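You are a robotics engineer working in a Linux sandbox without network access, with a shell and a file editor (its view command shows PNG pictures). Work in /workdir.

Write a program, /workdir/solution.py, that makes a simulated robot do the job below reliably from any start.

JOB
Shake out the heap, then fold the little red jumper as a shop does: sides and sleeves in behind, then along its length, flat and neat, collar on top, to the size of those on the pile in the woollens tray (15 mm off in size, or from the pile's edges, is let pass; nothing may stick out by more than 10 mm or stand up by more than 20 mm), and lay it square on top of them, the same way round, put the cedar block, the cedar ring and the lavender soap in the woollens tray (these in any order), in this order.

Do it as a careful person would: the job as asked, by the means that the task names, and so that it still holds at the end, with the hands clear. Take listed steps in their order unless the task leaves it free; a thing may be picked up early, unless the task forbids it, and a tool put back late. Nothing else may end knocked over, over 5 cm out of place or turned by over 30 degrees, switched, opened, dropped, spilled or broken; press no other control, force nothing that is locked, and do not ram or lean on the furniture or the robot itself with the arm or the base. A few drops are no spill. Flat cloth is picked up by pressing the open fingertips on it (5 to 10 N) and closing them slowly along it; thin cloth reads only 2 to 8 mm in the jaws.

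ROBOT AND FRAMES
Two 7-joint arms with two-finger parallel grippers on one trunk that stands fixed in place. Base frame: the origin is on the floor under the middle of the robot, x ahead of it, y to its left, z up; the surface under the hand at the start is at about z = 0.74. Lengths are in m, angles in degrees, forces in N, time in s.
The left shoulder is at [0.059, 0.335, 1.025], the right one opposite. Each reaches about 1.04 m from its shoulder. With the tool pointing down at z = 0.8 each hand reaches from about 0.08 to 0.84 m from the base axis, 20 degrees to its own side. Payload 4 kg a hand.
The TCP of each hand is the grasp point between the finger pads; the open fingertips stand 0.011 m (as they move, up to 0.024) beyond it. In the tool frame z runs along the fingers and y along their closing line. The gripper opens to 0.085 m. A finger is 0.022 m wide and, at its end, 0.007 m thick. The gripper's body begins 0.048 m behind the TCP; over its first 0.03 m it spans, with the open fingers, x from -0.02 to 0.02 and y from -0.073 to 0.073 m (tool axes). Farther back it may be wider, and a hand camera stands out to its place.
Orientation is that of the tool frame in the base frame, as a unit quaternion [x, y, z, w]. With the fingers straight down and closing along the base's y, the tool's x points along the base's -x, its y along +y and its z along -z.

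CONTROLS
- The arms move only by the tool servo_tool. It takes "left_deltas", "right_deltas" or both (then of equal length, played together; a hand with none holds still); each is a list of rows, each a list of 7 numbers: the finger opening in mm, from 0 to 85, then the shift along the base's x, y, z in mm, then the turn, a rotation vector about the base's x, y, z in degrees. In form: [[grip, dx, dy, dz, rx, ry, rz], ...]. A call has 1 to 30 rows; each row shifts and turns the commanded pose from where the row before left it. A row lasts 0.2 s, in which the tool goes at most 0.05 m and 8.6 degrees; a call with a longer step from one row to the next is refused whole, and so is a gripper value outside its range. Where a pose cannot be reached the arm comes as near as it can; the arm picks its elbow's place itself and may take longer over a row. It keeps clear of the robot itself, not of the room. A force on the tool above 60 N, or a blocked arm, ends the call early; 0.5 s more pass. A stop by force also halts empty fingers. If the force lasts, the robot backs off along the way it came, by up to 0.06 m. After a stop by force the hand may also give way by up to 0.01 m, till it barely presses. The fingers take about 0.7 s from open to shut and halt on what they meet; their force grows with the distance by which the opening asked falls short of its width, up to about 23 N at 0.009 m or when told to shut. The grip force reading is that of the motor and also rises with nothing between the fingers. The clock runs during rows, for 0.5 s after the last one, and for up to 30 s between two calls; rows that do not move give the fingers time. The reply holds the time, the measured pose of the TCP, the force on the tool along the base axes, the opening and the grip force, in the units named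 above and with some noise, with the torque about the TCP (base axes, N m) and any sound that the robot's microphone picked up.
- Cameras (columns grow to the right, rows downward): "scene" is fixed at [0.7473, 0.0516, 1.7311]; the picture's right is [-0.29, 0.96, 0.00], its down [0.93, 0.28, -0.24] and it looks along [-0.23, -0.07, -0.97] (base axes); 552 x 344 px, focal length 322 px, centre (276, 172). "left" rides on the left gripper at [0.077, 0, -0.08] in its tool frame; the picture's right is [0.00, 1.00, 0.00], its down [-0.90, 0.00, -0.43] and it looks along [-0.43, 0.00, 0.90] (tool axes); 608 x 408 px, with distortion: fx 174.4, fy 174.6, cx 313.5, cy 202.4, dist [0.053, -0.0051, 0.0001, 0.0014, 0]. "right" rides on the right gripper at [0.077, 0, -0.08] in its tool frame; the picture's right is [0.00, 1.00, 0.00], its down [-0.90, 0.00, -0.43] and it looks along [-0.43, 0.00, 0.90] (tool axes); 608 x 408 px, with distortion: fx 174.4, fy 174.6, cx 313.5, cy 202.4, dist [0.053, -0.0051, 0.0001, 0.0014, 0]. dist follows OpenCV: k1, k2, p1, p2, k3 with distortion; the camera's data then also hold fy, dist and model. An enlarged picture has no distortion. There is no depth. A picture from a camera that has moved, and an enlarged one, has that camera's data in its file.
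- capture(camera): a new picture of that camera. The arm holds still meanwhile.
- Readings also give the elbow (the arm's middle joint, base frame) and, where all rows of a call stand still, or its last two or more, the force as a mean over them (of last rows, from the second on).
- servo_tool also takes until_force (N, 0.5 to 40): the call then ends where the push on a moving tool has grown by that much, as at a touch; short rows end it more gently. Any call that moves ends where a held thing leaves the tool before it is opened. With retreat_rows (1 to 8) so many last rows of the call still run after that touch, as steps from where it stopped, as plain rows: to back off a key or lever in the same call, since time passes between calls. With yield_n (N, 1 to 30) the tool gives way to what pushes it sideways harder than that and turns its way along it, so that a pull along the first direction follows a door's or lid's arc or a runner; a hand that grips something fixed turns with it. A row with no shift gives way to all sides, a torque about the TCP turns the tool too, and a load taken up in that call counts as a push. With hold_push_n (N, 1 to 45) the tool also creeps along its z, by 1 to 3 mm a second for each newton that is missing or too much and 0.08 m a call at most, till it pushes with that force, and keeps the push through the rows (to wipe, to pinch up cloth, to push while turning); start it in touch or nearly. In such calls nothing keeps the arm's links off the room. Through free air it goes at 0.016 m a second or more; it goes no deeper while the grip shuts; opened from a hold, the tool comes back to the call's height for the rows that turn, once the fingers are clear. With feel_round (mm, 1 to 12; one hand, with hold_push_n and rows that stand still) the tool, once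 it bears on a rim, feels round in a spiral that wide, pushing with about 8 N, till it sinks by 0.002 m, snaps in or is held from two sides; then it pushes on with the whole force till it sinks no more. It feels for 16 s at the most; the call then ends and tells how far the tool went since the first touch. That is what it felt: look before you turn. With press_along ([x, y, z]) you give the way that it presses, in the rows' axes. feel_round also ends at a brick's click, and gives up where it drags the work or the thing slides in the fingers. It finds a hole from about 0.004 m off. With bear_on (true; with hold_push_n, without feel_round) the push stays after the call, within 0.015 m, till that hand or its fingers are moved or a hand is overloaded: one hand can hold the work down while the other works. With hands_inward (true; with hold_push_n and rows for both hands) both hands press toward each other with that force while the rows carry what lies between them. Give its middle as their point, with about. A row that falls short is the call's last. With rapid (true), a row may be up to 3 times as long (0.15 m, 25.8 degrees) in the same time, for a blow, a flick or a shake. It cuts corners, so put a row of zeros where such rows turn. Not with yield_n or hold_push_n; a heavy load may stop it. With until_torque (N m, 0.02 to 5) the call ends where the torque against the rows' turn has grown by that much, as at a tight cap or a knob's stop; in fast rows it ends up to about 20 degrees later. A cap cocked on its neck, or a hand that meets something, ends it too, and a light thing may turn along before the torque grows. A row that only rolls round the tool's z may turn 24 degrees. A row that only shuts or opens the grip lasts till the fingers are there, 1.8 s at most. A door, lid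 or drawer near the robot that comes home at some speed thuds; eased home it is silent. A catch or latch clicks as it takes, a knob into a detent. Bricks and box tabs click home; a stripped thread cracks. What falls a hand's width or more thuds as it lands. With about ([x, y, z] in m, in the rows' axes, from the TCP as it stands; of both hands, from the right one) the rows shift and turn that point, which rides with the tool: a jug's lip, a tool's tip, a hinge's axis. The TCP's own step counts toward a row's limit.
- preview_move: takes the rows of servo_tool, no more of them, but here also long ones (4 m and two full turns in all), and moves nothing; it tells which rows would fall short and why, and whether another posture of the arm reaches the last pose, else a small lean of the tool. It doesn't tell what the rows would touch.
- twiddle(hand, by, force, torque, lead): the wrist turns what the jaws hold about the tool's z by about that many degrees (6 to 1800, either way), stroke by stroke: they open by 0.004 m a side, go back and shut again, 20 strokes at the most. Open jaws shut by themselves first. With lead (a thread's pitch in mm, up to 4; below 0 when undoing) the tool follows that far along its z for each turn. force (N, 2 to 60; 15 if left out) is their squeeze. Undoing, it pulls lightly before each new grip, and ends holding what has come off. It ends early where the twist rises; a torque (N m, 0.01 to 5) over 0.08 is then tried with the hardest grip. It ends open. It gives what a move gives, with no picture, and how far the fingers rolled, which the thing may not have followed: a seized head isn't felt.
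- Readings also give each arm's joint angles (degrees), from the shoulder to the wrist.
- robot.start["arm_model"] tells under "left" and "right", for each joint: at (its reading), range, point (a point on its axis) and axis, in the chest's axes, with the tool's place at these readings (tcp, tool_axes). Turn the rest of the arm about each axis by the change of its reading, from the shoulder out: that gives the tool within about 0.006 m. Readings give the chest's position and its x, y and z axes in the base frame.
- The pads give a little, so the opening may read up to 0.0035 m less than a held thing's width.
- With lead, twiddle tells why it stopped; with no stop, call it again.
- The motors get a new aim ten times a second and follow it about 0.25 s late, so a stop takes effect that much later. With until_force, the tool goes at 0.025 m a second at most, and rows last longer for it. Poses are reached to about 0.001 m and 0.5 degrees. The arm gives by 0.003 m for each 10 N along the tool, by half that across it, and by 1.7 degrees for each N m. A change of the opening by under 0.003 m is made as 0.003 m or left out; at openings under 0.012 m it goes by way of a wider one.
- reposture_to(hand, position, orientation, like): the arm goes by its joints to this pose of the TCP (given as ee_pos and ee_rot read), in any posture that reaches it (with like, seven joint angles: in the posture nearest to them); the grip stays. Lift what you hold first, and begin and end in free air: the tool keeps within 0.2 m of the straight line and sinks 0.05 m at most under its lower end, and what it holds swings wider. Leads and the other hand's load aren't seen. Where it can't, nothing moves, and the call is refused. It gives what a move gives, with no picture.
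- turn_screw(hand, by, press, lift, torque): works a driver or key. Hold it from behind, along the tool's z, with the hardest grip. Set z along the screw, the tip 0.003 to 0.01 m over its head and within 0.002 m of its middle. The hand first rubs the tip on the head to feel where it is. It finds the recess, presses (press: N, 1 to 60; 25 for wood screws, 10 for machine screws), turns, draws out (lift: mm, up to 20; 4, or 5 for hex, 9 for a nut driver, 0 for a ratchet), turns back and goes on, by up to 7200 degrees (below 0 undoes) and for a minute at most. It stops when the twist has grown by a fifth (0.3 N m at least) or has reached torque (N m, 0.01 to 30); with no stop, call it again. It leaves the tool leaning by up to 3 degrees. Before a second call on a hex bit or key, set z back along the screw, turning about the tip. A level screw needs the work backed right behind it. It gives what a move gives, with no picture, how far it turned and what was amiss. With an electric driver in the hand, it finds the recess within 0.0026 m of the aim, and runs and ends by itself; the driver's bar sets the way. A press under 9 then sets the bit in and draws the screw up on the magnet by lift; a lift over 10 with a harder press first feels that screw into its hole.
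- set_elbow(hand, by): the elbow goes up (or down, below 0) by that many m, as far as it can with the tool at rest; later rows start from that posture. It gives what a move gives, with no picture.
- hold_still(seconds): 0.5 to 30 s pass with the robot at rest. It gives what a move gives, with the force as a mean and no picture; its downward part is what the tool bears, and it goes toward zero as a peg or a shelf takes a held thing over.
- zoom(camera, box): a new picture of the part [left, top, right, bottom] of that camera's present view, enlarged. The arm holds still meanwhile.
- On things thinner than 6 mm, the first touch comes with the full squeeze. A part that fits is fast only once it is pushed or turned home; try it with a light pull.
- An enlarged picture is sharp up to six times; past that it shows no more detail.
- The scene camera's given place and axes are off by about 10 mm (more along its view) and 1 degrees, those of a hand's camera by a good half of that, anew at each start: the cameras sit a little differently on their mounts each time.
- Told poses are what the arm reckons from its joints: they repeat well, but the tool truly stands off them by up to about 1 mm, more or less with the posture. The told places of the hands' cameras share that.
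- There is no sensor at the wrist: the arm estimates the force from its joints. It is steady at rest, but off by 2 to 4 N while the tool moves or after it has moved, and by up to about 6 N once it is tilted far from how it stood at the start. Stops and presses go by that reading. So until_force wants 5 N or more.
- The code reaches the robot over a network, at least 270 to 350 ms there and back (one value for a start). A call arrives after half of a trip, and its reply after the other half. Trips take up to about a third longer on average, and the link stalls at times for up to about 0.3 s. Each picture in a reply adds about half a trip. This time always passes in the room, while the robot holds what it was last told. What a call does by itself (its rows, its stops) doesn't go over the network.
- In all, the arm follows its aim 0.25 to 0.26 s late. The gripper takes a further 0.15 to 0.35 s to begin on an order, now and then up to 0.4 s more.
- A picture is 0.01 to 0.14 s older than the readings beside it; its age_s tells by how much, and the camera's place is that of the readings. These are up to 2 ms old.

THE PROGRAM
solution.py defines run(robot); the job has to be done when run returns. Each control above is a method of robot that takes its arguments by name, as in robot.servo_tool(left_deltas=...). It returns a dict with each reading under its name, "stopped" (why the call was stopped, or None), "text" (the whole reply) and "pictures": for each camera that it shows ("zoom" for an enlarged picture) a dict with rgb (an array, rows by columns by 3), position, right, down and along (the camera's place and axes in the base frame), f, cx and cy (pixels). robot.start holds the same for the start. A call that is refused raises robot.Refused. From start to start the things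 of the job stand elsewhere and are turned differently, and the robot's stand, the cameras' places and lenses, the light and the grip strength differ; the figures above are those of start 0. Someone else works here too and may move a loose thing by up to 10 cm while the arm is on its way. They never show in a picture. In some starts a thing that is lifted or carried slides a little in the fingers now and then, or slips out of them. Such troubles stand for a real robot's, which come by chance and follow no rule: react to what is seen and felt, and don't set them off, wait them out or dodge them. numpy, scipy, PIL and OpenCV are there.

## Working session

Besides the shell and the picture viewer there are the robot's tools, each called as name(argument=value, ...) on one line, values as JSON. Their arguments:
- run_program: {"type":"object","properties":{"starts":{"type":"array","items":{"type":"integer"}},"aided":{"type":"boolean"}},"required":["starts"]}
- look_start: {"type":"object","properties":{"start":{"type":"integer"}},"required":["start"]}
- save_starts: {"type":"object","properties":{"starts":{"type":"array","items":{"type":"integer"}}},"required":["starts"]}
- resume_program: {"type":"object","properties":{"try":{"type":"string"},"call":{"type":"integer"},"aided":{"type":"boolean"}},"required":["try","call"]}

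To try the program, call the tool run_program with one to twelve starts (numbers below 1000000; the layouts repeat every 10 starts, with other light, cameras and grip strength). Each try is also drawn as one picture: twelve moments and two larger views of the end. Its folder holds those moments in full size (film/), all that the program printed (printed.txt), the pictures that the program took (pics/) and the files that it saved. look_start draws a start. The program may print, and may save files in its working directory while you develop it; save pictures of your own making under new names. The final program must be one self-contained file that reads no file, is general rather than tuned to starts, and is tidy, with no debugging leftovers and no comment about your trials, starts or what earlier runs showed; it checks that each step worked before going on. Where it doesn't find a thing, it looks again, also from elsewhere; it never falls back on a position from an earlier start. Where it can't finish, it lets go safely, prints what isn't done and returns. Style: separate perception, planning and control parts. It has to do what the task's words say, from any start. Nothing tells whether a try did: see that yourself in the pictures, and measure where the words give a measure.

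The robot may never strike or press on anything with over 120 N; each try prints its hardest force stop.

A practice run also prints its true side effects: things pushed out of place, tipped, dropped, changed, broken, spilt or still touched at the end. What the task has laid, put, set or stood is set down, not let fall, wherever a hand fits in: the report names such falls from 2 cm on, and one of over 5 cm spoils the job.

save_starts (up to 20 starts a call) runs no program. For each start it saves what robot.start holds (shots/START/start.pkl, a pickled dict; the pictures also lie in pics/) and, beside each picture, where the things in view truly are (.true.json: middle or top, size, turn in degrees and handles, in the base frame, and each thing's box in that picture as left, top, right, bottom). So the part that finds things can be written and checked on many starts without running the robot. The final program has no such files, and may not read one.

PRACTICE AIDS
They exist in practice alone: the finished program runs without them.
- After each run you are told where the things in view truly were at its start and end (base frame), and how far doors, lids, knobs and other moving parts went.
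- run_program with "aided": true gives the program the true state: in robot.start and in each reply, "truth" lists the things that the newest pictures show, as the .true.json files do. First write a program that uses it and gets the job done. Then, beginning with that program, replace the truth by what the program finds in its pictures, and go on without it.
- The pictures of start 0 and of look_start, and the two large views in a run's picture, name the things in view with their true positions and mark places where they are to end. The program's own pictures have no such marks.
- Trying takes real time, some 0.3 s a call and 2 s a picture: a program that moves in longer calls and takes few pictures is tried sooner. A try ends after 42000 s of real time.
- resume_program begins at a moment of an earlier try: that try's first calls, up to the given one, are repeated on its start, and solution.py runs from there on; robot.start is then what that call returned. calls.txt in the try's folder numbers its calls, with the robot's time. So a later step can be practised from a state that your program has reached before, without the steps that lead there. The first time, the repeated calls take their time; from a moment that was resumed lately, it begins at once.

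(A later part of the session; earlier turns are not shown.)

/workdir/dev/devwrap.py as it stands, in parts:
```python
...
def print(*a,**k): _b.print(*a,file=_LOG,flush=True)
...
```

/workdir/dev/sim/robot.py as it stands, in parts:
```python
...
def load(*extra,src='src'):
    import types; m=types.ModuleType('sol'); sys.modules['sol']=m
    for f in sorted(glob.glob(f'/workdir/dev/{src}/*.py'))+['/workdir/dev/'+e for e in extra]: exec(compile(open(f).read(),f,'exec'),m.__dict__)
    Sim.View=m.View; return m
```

```bash
cd /workdir/dev; cat src/40_grasp.py; python - <<'E'
import json,glob
for s in range(10):
    T={}
    for f in glob.glob(f'/workdir/shots/{s}/pics/*.true.json'):
        t=json.load(open(f)); t=t['things'] if isinstance(t,dict) else t
        for x in t:
            if 'folded' not in x['name'] or x['centre'][2]>0.77: T[x['name']]=x
    print(s,{k[:9]:(v['centre'][:2],v.get('turn',v.get('turn_deg'))) for k,v in sorted(T.items())})
print(T['folded jumper'],T['little red jumper'])
E
```

```text
GRASP_LEAN = 30
CARRY_HEIGHT = 0.04


@dataclass
class Grasp:
    """A grasp of a small thing: the camera's side, which the fingers lean to, and the width between them."""
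    hand: str
    xy: np.ndarray
    camera: float
    width: float

    def at(self, height, grip=None):
        """The hand with the thing's foot at that height."""
        rot = tool(self.camera, GRASP_LEAN)
        tips = self.xy + 0.004 * heading(self.camera)
        return {self.hand: Aim(tips_at(tips, height + 0.0025, rot, self.width), rot, grip)}

    def possible(self):
        return reaches(self.hand, self.xy, tool(self.camera, GRASP_LEAN))


def plan_grasp(hand, thing, others):
    """The grasp with most room for the fingers, by the thing's ends if it can; None if it is out of reach."""
    length, width, _ = 1000 * np.array(THING_SIZE[thing.name])
    out = outward(hand, thing.xy)
    sides = [(thing.angle + 90, length), (thing.angle, width)] if length > width else \
        [(out + turn, width) for turn in (0, 30, -30, 60, -60)]
    grasps = [Grasp(hand, thing.xy, out + wrap(camera - out, 180), across) for camera, across in sides]

    def room(grasp):
        fingers = Frame(grasp.xy, grasp.camera).world(np.outer([1, -1], [grasp.width / 2000 + 0.012, 0]))
        return min([0.045] + [norm(finger - other.xy) for finger in fingers for other in others])

    return max(filter(Grasp.possible, grasps), key=room, default=None)


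def plan_parking(grasp, thing, others, tray):
    """A free place beyond the tray for a thing in the right hand, turned so that the left one can take it."""
    camera = -25 if grasp.width > 33 or thing.name == "cedar ring" else 65
    spots = [np.array([tray.corners()[:, 0].max() + ahead, y]) for ahead in (0.06, 0.09, 0.12)
             for y in np.arange(-0.06, 0.17, 0.02)]
    places = [replace(grasp, xy=xy, camera=camera) for xy in spots]
    return max(filter(Grasp.possible, places), key=lambda p: min([0.09] + [norm(p.xy - o.xy) for o in others]))


def plan_berth(grasp, tray, pile, index):
    """A place for a thing in the left hand in the tray's free strip left of the pile, and the way in."""
    beside = tray.frame.local(pile.corners())[:, 0].max() + 0.006
    middle = (beside + tray.size[0] / 2 - TRAY_WALL) / 2
    berth, entry = tray.frame.world([[middle, 0.072 * index - 0.06], [middle + 0.015, tray.size[1] / 2 + 0.05]])
    return replace(grasp, xy=berth, camera=tray.frame.angle - 90), entry
0 {'cedar blo': ([0.666, 0.179], None), 'cedar rin': ([0.631, -0.098], None), 'folded ju': ([0.435, 0.045], None), 'lavender ': ([0.717, -0.227], None), 'little re': ([0.471, -0.312], None), 'woollens ': ([0.415, 0.075], None)}
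1 {'cedar blo': ([0.66, 0.085], None), 'cedar rin': ([0.698, -0.065], None), 'folded ju': ([0.435, -0.004], None), 'lavender ': ([0.693, 0.004], None), 'little re': ([0.471, -0.312], None), 'woollens ': ([0.418, 0.028], None)}
2 {'cedar blo': ([0.716, 0.087], None), 'cedar rin': ([0.626, -0.067], None), 'folded ju': ([0.434, 0.019], None), 'lavender ': ([0.699, -0.081], None), 'little re': ([0.464, -0.33], None), 'woollens ': ([0.417, 0.051], None)}
3 {'cedar blo': ([0.713, 0.145], None), 'cedar rin': ([0.747, -0.148], None), 'folded ju': ([0.449, 0.005], None), 'lavender ': ([0.632, -0.105], None), 'little re': ([0.464, -0.33], None), 'woollens ': ([0.429, 0.034], None)}
4 {'cedar blo': ([0.733, 0.167], None), 'cedar rin': ([0.624, 0.024], None), 'folded ju': ([0.43, 0.061], None), 'lavender ': ([0.7, -0.191], None), 'little re': ([0.464, -0.33], None), 'woollens ': ([0.412, 0.092], None)}
5 {'cedar blo': ([0.636, 0.142], None), 'cedar rin': ([0.697, 0.074], None), 'folded ju': ([0.431, -0.026], None), 'lavender ': ([0.679, -0.115], None), 'little re': ([0.459, -0.318], None), 'woollens ': ([0.413, 0.005], None)}
6 {'cedar blo': ([0.639, 0.173], None), 'cedar rin': ([0.694, 0.071], None), 'folded ju': ([0.451, 0.037], None), 'lavender ': ([0.692, -0.176], None), 'little re': ([0.459, -0.318], None), 'woollens ': ([0.429, 0.065], None)}
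7 {'cedar blo': ([0.706, -0.055], None), 'cedar rin': ([0.68, 0.065], None), 'folded ju': ([0.459, 0.056], None), 'lavender ': ([0.741, -0.14], None), 'little re': ([0.464, -0.33], None), 'woollens ': ([0.442, 0.087], None)}
8 {'cedar blo': ([0.69, 0.035], None), 'cedar rin': ([0.648, -0.092], None), 'folded ju': ([0.438, 0.006], None), 'lavender ': ([0.737, -0.231], None), 'little re': ([0.459, -0.317], None), 'woollens ': ([0.418, 0.036], None)}
9 {'cedar blo': ([0.661, 0.156], None), 'cedar rin': ([0.654, -0.016], None), 'folded ju': ([0.445, 0.054], None), 'lavender ': ([0.697, -0.087], None), 'little re': ([0.471, -0.312], None), 'woollens ': ([0.422, 0.082], None)}
{'name': 'folded jumper', 'centre': [0.445, 0.054, 0.783], 'size': [0.184, 0.183, 0.026], 'yaw': -82.0, 'tilt': 0, 'foot_top_z': [0.771, 0.796], 'box': [147, 92, 260, 188]} {'name': 'little red jumper', 'centre': [0.471, -0.312, 0.764], 'corners': [[0.374, -0.371, 0.742], [0.549, -0.41, 0.742], [0.545, -0.265, 0.743], [0.426, -0.243, 0.753]], 'top_z': 0.828, 'own_corners': [[0.484, -0.216, 0.745], [0.559, -0.398, 0.743], [0.496, -0.355, 0.748], [0.416, -0.318, 0.743]], 'lies_open': 0.2, 'neck': [0.537, -0.288, 0.741], 'box': [-7, 99, 106, 194]}
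```

```bash
cd /workdir/dev; ls -la . src sim; wc -l src/*; cat src/00_head.py src/10_camera.py
```

```text
.:
total 8940
drwxr-xr-x 6 agent agent    4096 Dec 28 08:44 .
drwxr-xr-x 7 agent agent    4096 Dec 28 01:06 ..
-rwxr-xr-x 1 agent agent     229 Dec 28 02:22 build.sh
-rw-r--r-- 1 agent agent    2334 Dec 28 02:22 devwrap.py
-rw-r--r-- 1 agent agent    3056 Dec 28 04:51 dry.py
-rw-r--r-- 1 agent agent     689 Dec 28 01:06 e1.py
-rw-r--r-- 1 agent agent     902 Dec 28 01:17 e2.py
-rw-r--r-- 1 agent agent    3565 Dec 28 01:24 e3.py
-rw-r--r-- 1 agent agent    2222 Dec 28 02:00 e4.py
-rw-r--r-- 1 agent agent    5890 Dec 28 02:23 e5.py
-rw-r--r-- 1 agent agent    5999 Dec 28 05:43 e6.py
-rw-r--r-- 1 agent agent    1979 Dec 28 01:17 kin.py
-rw-r--r-- 1 agent agent    3524 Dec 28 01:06 lib0.py
-rw-r--r-- 1 agent agent    7164 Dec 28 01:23 lib1.py
-rw-r--r-- 1 agent agent    1560 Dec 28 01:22 load.txt
-rw-r--r-- 1 agent agent     711 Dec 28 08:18 lst.py
-rw-r--r-- 1 agent agent 1069776 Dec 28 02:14 m.png
-rw-r--r-- 1 agent agent 2973204 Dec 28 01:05 m0.png
-rw-r--r-- 1 agent agent 2894819 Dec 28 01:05 m1.png
-rw-r--r-- 1 agent agent 2055177 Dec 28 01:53 m2.png
-rw-r--r-- 1 agent agent    3587 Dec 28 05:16 mock.py
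-rw-r--r-- 1 agent agent     608 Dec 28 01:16 mont.py
-rw-r--r-- 1 agent agent    1461 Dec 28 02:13 mounts5.pkl
-rw-r--r-- 1 agent agent     716 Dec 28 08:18 seq.py
drwxr-xr-x 2 agent agent    4096 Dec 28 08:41 sim
drwxr-xr-x 2 agent agent    4096 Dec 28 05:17 src
drwxr-xr-x 2 agent agent    4096 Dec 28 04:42 src_e5
drwxr-xr-x 2 agent agent    4096 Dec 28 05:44 src_e6
-rw-r--r-- 1 agent agent     676 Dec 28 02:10 t1.py
-rw-r--r-- 1 agent agent     984 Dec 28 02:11 t2.py
-rw-r--r-- 1 agent agent     937 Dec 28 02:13 t3.py
-rw-r--r-- 1 agent agent     745 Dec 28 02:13 t4.py
-rw-r--r-- 1 agent agent     213 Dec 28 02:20 t5.py
-rw-r--r-- 1 agent agent     894 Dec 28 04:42 t6.py
-rw-r--r-- 1 agent agent     234 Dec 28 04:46 t7.py
-rw-r--r-- 1 agent agent    2566 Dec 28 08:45 t8.py
-rw-r--r-- 1 agent agent     787 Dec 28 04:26 tops.py
-rw-r--r-- 1 agent agent    1042 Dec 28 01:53 util.py
-rw-r--r-- 1 agent agent     205 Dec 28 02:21 var.py

sim:
total 72
drwxr-xr-x 2 agent agent  4096 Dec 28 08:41 .
drwxr-xr-x 6 agent agent  4096 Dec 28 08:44 ..
-rw-r--r-- 1 agent agent   852 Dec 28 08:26 c1.py
-rw-r--r-- 1 agent agent 17803 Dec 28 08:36 cloth.py
-rw-r--r-- 1 agent agent  7156 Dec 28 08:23 jit.py
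-rw-r--r-- 1 agent agent  4441 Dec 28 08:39 lab.py
-rw-r--r-- 1 agent agent  4696 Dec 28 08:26 robot.py
-rw-r--r-- 1 agent agent  1772 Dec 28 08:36 x1.py
-rw-r--r-- 1 agent agent  1342 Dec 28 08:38 x2.py
-rw-r--r-- 1 agent agent   805 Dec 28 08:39 x3.py
-rw-r--r-- 1 agent agent  1537 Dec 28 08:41 x4.py

src:
total 80
drwxr-xr-x 2 agent agent  4096 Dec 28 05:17 .
drwxr-xr-x 6 agent agent  4096 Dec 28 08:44 ..
-rw-r--r-- 1 agent agent  1818 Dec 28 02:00 00_head.py
-rw-r--r-- 1 agent agent  4253 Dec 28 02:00 10_camera.py
-rw-r--r-- 1 agent agent  4279 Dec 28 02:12 15_things.py
-rw-r--r-- 1 agent agent  2646 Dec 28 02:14 17_tray.py
-rw-r--r-- 1 agent agent  7663 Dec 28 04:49 20_cloth.py
-rw-r--r-- 1 agent agent  6436 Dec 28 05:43 30_tool.py
-rw-r--r-- 1 agent agent  7121 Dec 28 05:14 35_paths.py
-rw-r--r-- 1 agent agent  2451 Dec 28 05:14 40_grasp.py
-rw-r--r-- 1 agent agent  6585 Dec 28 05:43 50_control.py
-rw-r--r-- 1 agent agent 11554 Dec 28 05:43 60_job.py
   68 src/00_head.py
  101 src/10_camera.py
   90 src/15_things.py
   63 src/17_tray.py
  151 src/20_cloth.py
  162 src/30_tool.py
  135 src/35_paths.py
   54 src/40_grasp.py
  137 src/50_control.py
  242 src/60_job.py
 1203 total
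"""Shake out a jumper, fold it, lay it on the pile and put the small things in the tray.

Parts: geometry, perception (pictures in, measures out), planning (measures in,
hand paths out), control (hand paths to the robot) and the job that ties them up.
Lengths are in metres, angles in degrees and finger openings in millimetres.
"""
from dataclasses import dataclass, replace

import cv2
import numpy as np
from scipy import ndimage
from scipy.optimize import least_squares
from scipy.spatial.transform import Rotation

HANDS = ("left", "right")
OTHER = {"left": "right", "right": "left"}
SIDE = {"left": 1, "right": -1}
SHOULDER = {"left": np.array([0.059, 0.335, 1.025]), "right": np.array([0.059, -0.335, 1.025])}
TABLE = 0.74
UP = np.array([0.0, 0.0, 1.0])


class Setback(Exception):
    """A step did not come out as it should."""


# ---------------------------------------------------------------- geometry

def norm(v):
    return float(np.linalg.norm(v))


def unit(v):
    return np.asarray(v, float) / (norm(v) + 1e-12)


def azimuth(v):
    return float(np.degrees(np.arctan2(v[1], v[0])))


def heading(angle):
    return np.array([np.cos(np.radians(angle)), np.sin(np.radians(angle))])


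def wrap(angle, period=360):
    return (angle + period / 2) % period - period / 2


def above(xy, height):
    return np.array([xy[0], xy[1], TABLE + height])


@dataclass
class Frame:
    """A frame on the table: v runs along the azimuth `angle`, u to the left of that."""
    origin: np.ndarray
    angle: float

    @property
    def axes(self):
        return np.array([heading(self.angle + 90), heading(self.angle)])

    def world(self, uv):
        return self.origin + np.asarray(uv, float) @ self.axes

    def local(self, xy):
        return (np.asarray(xy, float)[..., :2] - self.origin) @ self.axes.T


# -------------------------------------------------------------- perception

class View:
    """A picture with its camera; `mount` (turn, shift) corrects the camera's told place."""

    def __init__(self, picture, mount=np.zeros(6)):
        self.picture = picture
        self.rgb = picture["rgb"]
        told = np.array([picture["right"], picture["down"], picture["along"]]).T
        self.axes = told @ Rotation.from_rotvec(mount[:3]).as_matrix()
        self.position = picture["position"] + told @ mount[3:]
        self.focal = np.array([picture["f"], picture.get("fy", picture["f"])])
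        self.centre = np.array([picture["cx"], picture["cy"]]) - 0.5
        self.dist = np.array(picture.get("dist", np.zeros(5)), float)

    def project(self, points):
        p = (np.atleast_2d(points) - self.position) @ self.axes
        x, y = (p[:, :2] / np.maximum(p[:, 2:], 1e-3)).T
        k1, k2, p1, p2, k3 = self.dist
        r2 = np.minimum(x * x + y * y, 6.0)
        gain = 1 + r2 * (k1 + r2 * (k2 + r2 * k3))
        bent = np.c_[x * gain + 2 * p1 * x * y + p2 * (r2 + 2 * x * x),
                     y * gain + 2 * p2 * x * y + p1 * (r2 + 2 * y * y)]
        return bent * self.focal + self.centre

    def rays(self, pixels):
        flat = ((np.asarray(pixels, float) - self.centre) / self.focal).reshape(-1, 1, 2)
        xy = cv2.undistortPoints(flat, np.eye(3), self.dist).reshape(-1, 2)
        return np.c_[xy, np.ones(len(xy))] @ self.axes.T

    def on_plane(self, pixels, height):
        rays = self.rays(pixels)
        along = (TABLE + height - self.position[2]) / np.minimum(rays[:, 2:], -1e-3)
        return (self.position + rays * along)[:, :2]

    def box(self, points):
        """The part of the picture that holds these points."""
        pixels = self.project(points)
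        size = np.array(self.rgb.shape[1::-1])
        low = np.clip(pixels.min(0), 0, size - 20)
        high = np.clip(pixels.max(0), low + 20, size)
        return [int(v) for v in (*low, *high)]


class Plan:
    """A view redrawn as seen from straight above: rows run along v, columns along u."""

    def __init__(self, view, frame, u_range, v_range, height, step=0.001):
        self.view, self.frame, self.step, self.height = view, frame, step, height
        self.corner = np.array([u_range[0], v_range[0]])
        grid = np.stack(np.meshgrid(np.arange(*u_range, step), np.arange(*v_range, step)), -1)
        xy = frame.world(grid.reshape(-1, 2))
        pixels = view.project(np.c_[xy, np.full(len(xy), TABLE + height)])
        pixels = pixels.reshape(grid.shape).astype(np.float32)
        self.uv = grid
        self.rgb = cv2.remap(view.rgb.astype(np.float32), pixels, None, cv2.INTER_LINEAR)
        self.seen = np.all((pixels >= 0) & (pixels <= np.array(view.rgb.shape[1::-1]) - 1), axis=-1)

    def world(self, cells):
        """Table points of cells given as (column, row)."""
        return self.frame.world(self.corner + np.asarray(cells, float) * self.step)

    def points(self, mask):
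        return self.frame.world(self.uv[mask])

    def sample(self, layer, xy):
        cells = (self.frame.local(xy) - self.corner) / self.step
        return ndimage.map_coordinates(layer.astype(np.float32), [cells[..., 1], cells[..., 0]], order=1)


BASE = Frame(np.zeros(2), 0.0)


def disc(radius):
    return cv2.getStructuringElement(cv2.MORPH_ELLIPSE, (2 * int(radius) + 1,) * 2)


def opened(mask, radius):
    return cv2.morphologyEx(mask.astype(np.uint8), cv2.MORPH_OPEN, disc(radius)) > 0


def closed(mask, radius):
    return cv2.morphologyEx(mask.astype(np.uint8), cv2.MORPH_CLOSE, disc(radius)) > 0


def grown(mask, radius):
    return cv2.dilate(mask.astype(np.uint8), disc(radius)) > 0


def largest(mask):
    count, labels, stats, _ = cv2.connectedComponentsWithStats(mask.astype(np.uint8))
    return labels == 1 + np.argmax(stats[1:, cv2.CC_STAT_AREA]) if count > 1 else mask


def red_mask(rgb):
    """The red jumper: a strictly red core, with the blurred rim that lies round it."""
    r, g, b = cv2.split(cv2.GaussianBlur(rgb.astype(np.float32), (0, 0), 0.8))
    core = largest(opened(closed((g < 0.56 * r) & (b < 0.5 * r) & (r > 22), 2), 1))
    return core | (grown(core, 2) & (g < 0.66 * r) & (r > 22))
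```

```bash
cd /workdir/dev; cat src/20_cloth.py src/30_tool.py
```

```text
# The jumper lying flat, in a frame at the middle of its hem with v toward the collar.
HEM_WIDTH = 0.257
HALF_BODY = np.array([[0.1285, 0], [0.131, 0.035], [0.149, 0.12], [0.152, 0.206], [0.128, 0.316],
                      [0.061, 0.352], [0.047, 0.369], [0, 0.356]])
ARMPIT, NECK_BASE, COLLAR_TIP, COLLAR_TOP = HALF_BODY[[3, 5, 6, 7]]
FRONT_SEAM, BACK_SEAM = 0.056, 0.016     # how far the collar's seams dip below the base of the neck


class Cloth:
    """The jumper's outline as seen from above."""

    def __init__(self, view, u_range=(-1.15, 0.05), v_range=(0.15, 0.95), height=0.004, step=0.0015):
        self.view = view
        self.plan = Plan(view, BASE, u_range, v_range, height, step)
        red, _ = tints(self.plan)
        self.mask = largest(opened(closed(self.plan.seen & (red > 0.42) & (self.plan.rgb[..., 0] > 16), 2), 1))
        self.points = self.plan.points(self.mask)
        self.area = len(self.points) * step ** 2

    def covers(self, xy):
        return self.plan.sample(self.mask, xy) > 0.5

    def outline(self):
        lines = cv2.findContours(self.mask.astype(np.uint8), cv2.RETR_EXTERNAL, cv2.CHAIN_APPROX_NONE)[0]
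        return self.plan.world(max(lines, key=len)[:, 0])

    def edge(self, start, direction, reach):
        """How far from `start` the cloth ends toward an azimuth (`reach` if it doesn't)."""
        steps = np.arange(0, reach, 0.001)
        bare = ~self.covers(start + steps[:, None] * heading(direction))
        return steps[np.argmax(bare)] if bare.any() else reach

    def side(self, frame, side, places):
        """How far from the frame's v axis the cloth ends on one side, at each of these places along it."""
        return np.array([self.edge(frame.world([0, v]), frame.angle + 90 * side, 0.3) for v in places])

    def ends(self, frame, start, places):
        """Where along v the cloth ends behind and ahead of `start`, at each of these places across."""
        return np.array([[start + way * self.edge(frame.world([u, start]), frame.angle + 90 - 90 * way, 0.35)
                          for u in places] for way in (-1, 1)])

    def thickest(self):
        depth = cv2.distanceTransform(self.mask.astype(np.uint8), cv2.DIST_L2, 3)
        return self.plan.points(depth > 0.8 * depth.max()).mean(0)

    def corners(self, leg=0.022):
        """The outline's outward corners, each with the direction in which it points."""
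        line = self.outline()
        count = int(leg / self.plan.step)
        a, b = np.roll(line, count, 0) - line, np.roll(line, -count, 0) - line
        a, b = (side / (np.linalg.norm(side, axis=1, keepdims=True) + 1e-9) for side in (a, b))
        sharpness = np.sum(a * b, axis=1)
        peaks = (sharpness > -0.62) & (sharpness == ndimage.maximum_filter1d(sharpness, count, mode="wrap"))
        found = [(line[i], -unit(a[i] + b[i])) for i in np.flatnonzero(peaks)]
        return [(xy, out) for xy, out in found if not self.covers((xy + 0.008 * out)[None])[0]]


@dataclass
class End:
    """The end of a strand of cloth: where to pinch it, the azimuth it points to and its width there."""
    xy: np.ndarray
    angle: float
    width: float


def strand_end(points, direction):
    """The end that lies farthest in a direction."""
    tip = points[np.argmax(points @ direction)]
    points = points[np.linalg.norm(points - tip, axis=1) < 0.11]
    close = np.linalg.norm(points - tip, axis=1) < 0.065
    for _ in range(3):
        behind = (points[close] @ direction).max() - points @ direction
        end, stem = points[close & (behind < 0.035)], points[(behind > 0.04) & (behind < 0.075)]
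        if len(stem):
            direction = unit(direction + unit(end.mean(0) - stem.mean(0)))
    frame = Frame(end.mean(0), azimuth(direction))
    uv = frame.local(end)
    return End(frame.world([0, np.percentile(uv[:, 1], 95) - 0.018]), frame.angle, np.ptp(uv[:, 0]))


def find_hem(cloth, collarward):
    """The frame of the jumper by its hem, and the hem's width; None if no hem shows."""
    best, corners = None, cloth.corners()
    for a, a_out in corners:
        for b, b_out in corners:
            width, frame = norm(a - b), Frame((a + b) / 2, azimuth(a - b) - 90)
            if not 0.2 < width < 0.285 or abs(wrap(frame.angle - collarward)) > 45:
                continue
            across = np.linspace(-0.42, 0.42, 25) * width
            inside = np.mean([cloth.covers(frame.world(np.c_[across, 0 * across + v])) for v in (0.02, 0.04, 0.08)])
            outside = np.mean(cloth.covers(frame.world(np.c_[across, 0 * across - 0.015])))
            square = (a_out @ heading(frame.angle + 135) + b_out @ heading(frame.angle - 135)) / 2
            score = inside - outside + square - 8 * abs(width - HEM_WIDTH)
            if score > (best[0] if best else 1.25):
                best = score, frame, width
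    return best and best[1:]


def fit_body(cloth, frame):
    """The frame set true by the body's sides, and how far the outline falls short of a flat body's."""
    places = np.linspace(0.03, 0.18, 16)
    for _ in range(2):
        left, right = (cloth.side(frame, side, places) for side in (1, -1))
        slope, shift = np.polyfit(places, (left - right) / 2, 1)
        frame = Frame(frame.world([shift, 0]), frame.angle + np.degrees(np.arctan(slope)))
    frame = Frame(frame.world([0, np.median(cloth.ends(frame, 0.1, np.linspace(-0.09, 0.09, 7))[0])]), frame.angle)
    narrow = np.abs(2 * np.interp(places, *HALF_BODY[:4, ::-1].T) - left - right).max()
    short = COLLAR_TOP[1] - cloth.ends(frame, 0.2, [-0.025, 0, 0.025])[1].min()
    return frame, max(narrow, short)


def fit_strip(cloth, frame, half_width, length):
    """The frame of the strip that the jumper fills best once its sides are folded in."""
    places = np.linspace(0.015, length, 24)
    edges = np.array([cloth.side(frame, side, places) for side in (1, -1)])

    def misfit(x):
        out = edges - np.outer([1, -1], x[0] + x[1] * places) - half_width
        return np.r_[np.where(out > 0, 0.003 * np.log1p(np.abs(out) / 0.003), out).ravel(), x[0], 0.1 * x[1]]

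    shift, slope = least_squares(misfit, [0.0, 0.0], x_scale=[0.01, 0.05]).x
    frame = Frame(frame.world([shift, 0]), frame.angle + np.degrees(np.arctan(slope)))
    return Frame(frame.world([0, np.median(cloth.ends(frame, 0.1, np.linspace(-0.06, 0.06, 7))[0])]), frame.angle)


def seam_scores(view, frame):
    """How clearly the front's and the back's collar seam show."""
    plan = Plan(view, frame, (-0.09, 0.09), (0.24, 0.39), 0.005)
    light = np.log(plan.rgb[..., 0] + 4)
    lines = np.clip(cv2.GaussianBlur(light, (0, 0), 4) - cv2.GaussianBlur(light, (0, 0), 1.3), -0.1, 0.1)
    turns = np.radians(np.linspace(-48, 48, 41))
    scores = []
    for dip in (FRONT_SEAM, BACK_SEAM):
        seam = np.c_[NECK_BASE[0] * np.sin(turns), NECK_BASE[1] - dip * np.cos(turns)]
        scores.append(max(np.percentile(plan.sample(lines, frame.world(seam + [u, v])), 30)
                          for u in np.arange(-0.016, 0.017, 0.002) for v in np.arange(-0.018, 0.01, 0.001)))
    return scores


def find_cuff(cloth, frame, side):
    """The far end of the sleeve on one side of the flat body, and how far from its armpit that lies."""
    uv = frame.local(cloth.points) * [side, 1]
    body = np.interp(uv[:, 1], *HALF_BODY[:7, ::-1].T)
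    outside = uv[:, 0] > np.maximum(body + 0.008, 0.075)
    if outside.sum() < 100:
        return None, 0.0
    sleeve, armpit = cloth.points[outside], frame.world(ARMPIT * [side, 1])
    end = strand_end(sleeve, unit(sleeve[np.argmax(np.linalg.norm(sleeve - armpit, axis=1))] - armpit))
    return end, norm(end.xy - armpit)


# ---------------------------------------------------------------- planning

UPPER_ARM, FOREARM = 0.421, 0.314
WRIST = 0.3095       # from the wrist's centre to the TCP
ARM_SPAN = 0.705     # the wrist stays this near its shoulder
WRIST_BEND = 94      # and is bent no more than this
FAST, BRISK, EASY, SLOW = 0.12, 0.075, 0.045, 0.02   # metres a row


@dataclass
class Aim:
    """Where a hand is to be; what is None stays as it is."""
    pos: np.ndarray = None
    rot: Rotation = None
    grip: float = None


@dataclass
class Step:
    """A straight stretch of the path of one hand or both."""
    aims: dict
    speed: float = EASY
    rows: int = 1


def leant(rot, lean, toward):
    """The orientation with its fingers swung toward an azimuth."""
    x, y = heading(toward)
    return Rotation.from_rotvec(np.radians(lean) * np.array([y, -x, 0])) * rot


def tool(camera, lean=0.0, toward=None):
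    """Fingers down with the camera on the side of an azimuth, then leant toward that or another azimuth."""
    upright = Rotation.from_euler("z", camera, degrees=True) * Rotation.from_euler("x", 180, degrees=True)
    return leant(upright, lean, camera if toward is None else toward)


def camera_side(rot):
    return azimuth(rot.apply([0, 1, 0])) + 90


def outward(hand, xy):
    return azimuth(xy[:2] - SHOULDER[hand][:2])


def yaw(hand, aim):
    """The camera's azimuth, counted so that the last joint doesn't pass half a turn."""
    out = outward(hand, aim.pos)
    return out + wrap(camera_side(aim.rot) - out)


def reaches(hand, xy, rot):
    return norm(tips_at(xy, 0.03, rot) - WRIST * rot.apply(UP) - SHOULDER[hand]) < ARM_SPAN


def within_reach(hand, pos, rot):
    """The orientation, leant away from the shoulder just as far as the arm's span and its wrist need."""
    out, fingers = pos - SHOULDER[hand], rot.apply(UP)
    angles = np.linspace(0, np.arccos(np.clip(fingers @ unit(out), -1, 1)), 200)
    ahead = norm(out) * np.cos(angles) - WRIST
    span = np.hypot(ahead, norm(out) * np.sin(angles))
    slant = np.arccos(np.clip((FOREARM ** 2 + span ** 2 - UPPER_ARM ** 2) / (2 * FOREARM * span), -1, 1))
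    easy = (span < ARM_SPAN) & (np.arccos(ahead / span) - slant < np.radians(WRIST_BEND))
    excess = angles[-1] - angles[easy].max(initial=0)
    return Rotation.from_rotvec(unit(np.cross(fingers, out)) * excess) * rot


def tip_reach(opening):
    """How far the fingertips stand beyond the TCP."""
    return float(np.interp(opening, [0, 20, 40, 60, 85], [0.0237, 0.0237, 0.0221, 0.0186, 0.0105]))


def tips_at(xy, height, rot, opening=0):
    """The TCP's place that brings the fingertips over xy with their lowest corner at that height."""
    corner = np.abs(rot.as_matrix()[2, :2]) @ [0.011, 0.007 + opening / 2000]
    return above(xy, height + corner) - tip_reach(opening) * rot.apply(UP)


def single(hand, xy, height, rot, grip=None):
    """One hand with its fingertips at a place."""
    for _ in range(4):
        rot = within_reach(hand, tips_at(xy, height, rot), rot)
    return {hand: Aim(tips_at(xy, height, rot), rot, grip)}


@dataclass
class Hold:
    """Cloth between both hands: how far apart they are, and how far each is turned from facing the other."""
    span: float
    twist: np.ndarray

    def at(self, middle, height, line=90.0, lean=12.0, pitch=0.0, twisted=1.0):
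        """The left hand toward the azimuth `line`; the fingers lean together and, by `pitch`, to the line's right."""
        aims = {}
        for hand, twist in zip(HANDS, self.twist):
            inward = line + 90 + 90 * SIDE[hand]
            rot = leant(tool(inward + twisted * twist, lean, inward), pitch, line - 90)
            aims.update(single(hand, np.asarray(middle) - self.span / 2 * heading(inward), height, rot))
        return aims


def pause(hands, rows, grip=None):
    return Step({hand: Aim(grip=grip) for hand in hands}, rows=rows)


def raised(aims, by, grip=None):
    return {hand: Aim(aim.pos + by * UP, aim.rot, grip) for hand, aim in aims.items()}


def let_go(aims, opening=28):
    """Opens the hands where they stand and lifts them off."""
    return [pause(aims, 1, opening), pause(aims, 3), Step(raised(aims, 0.045), 0.025), Step(raised(aims, 0.13), EASY)]


def arc(start, end, rise, first=0.0, last=0.01, count=6):
    """Half an ellipse over the table, as (part of the way, place, height)."""
    return [(part, start + (end - start) * (1 - np.cos(np.pi * part)) / 2,
             first + (last - first) * part + rise * np.sin(np.pi * part)) for part in np.arange(1, count + 1) / count]


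REST = Aim(np.array([0.40, 0.30, 1.05]), tool(-30, 10))


def lookout(xy):
    """A hand's pose for a picture of the table round a point."""
    return Aim(np.array([max(xy[0] - 0.05, 0.42), xy[1], 1.13]), tool(0, 12))


@dataclass
class Pinch:
    """A pinch of cloth: its middle on the table, the tool's orientation and the opening it starts from."""
    xy: np.ndarray
    rot: Rotation
    opening: float
    inward: float             # the azimuth in which a second try moves
    floor: float = -0.003     # the height that the fingertips are sent to


def pinch_tool(hand, xy, camera, lean=0.0):
    """Jaws level and the camera toward an azimuth, swung and leant from there as far as the reach needs."""
    out = outward(hand, xy)
    facing = abs(wrap(out - camera)) <= 90
    for swing in (0, 10, 20, 30, 45, 60):
        toward = camera + np.clip(wrap(out - camera, 180), -swing, swing)
        for tilt in np.arange(lean, 33 + swing / 4, 2) if facing else np.arange(lean, -23, -2):
            if reaches(hand, xy, tool(toward, tilt)):
                return tool(toward, tilt)
    raise Setback(f"the {hand} hand can't reach the cloth")


def pinch_steps(pinches, nudge):
    """Down onto the cloth with open fingers, then slowly shut, the fingertips keeping their height."""
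    def stage(part, lift=0.0, lagging=0.0):
        return {hand: Aim(tips_at(p.xy + (part == 0) * nudge * heading(camera_side(p.rot)), p.floor + lift, p.rot,
                                  min(part + lagging, 1) * p.opening), p.rot, part * p.opening)
                for hand, p in pinches.items()}

    count = 4 if max(p.opening for p in pinches.values()) > 50 else 3
    closing = [Step(stage(1 - row / count, lagging=1 / count)) for row in range(1, count + 1)]
    return [Step(stage(1, 0.04), EASY), Step(stage(1), SLOW), Step(stage(1)), *closing, Step(stage(0), rows=2)]
```

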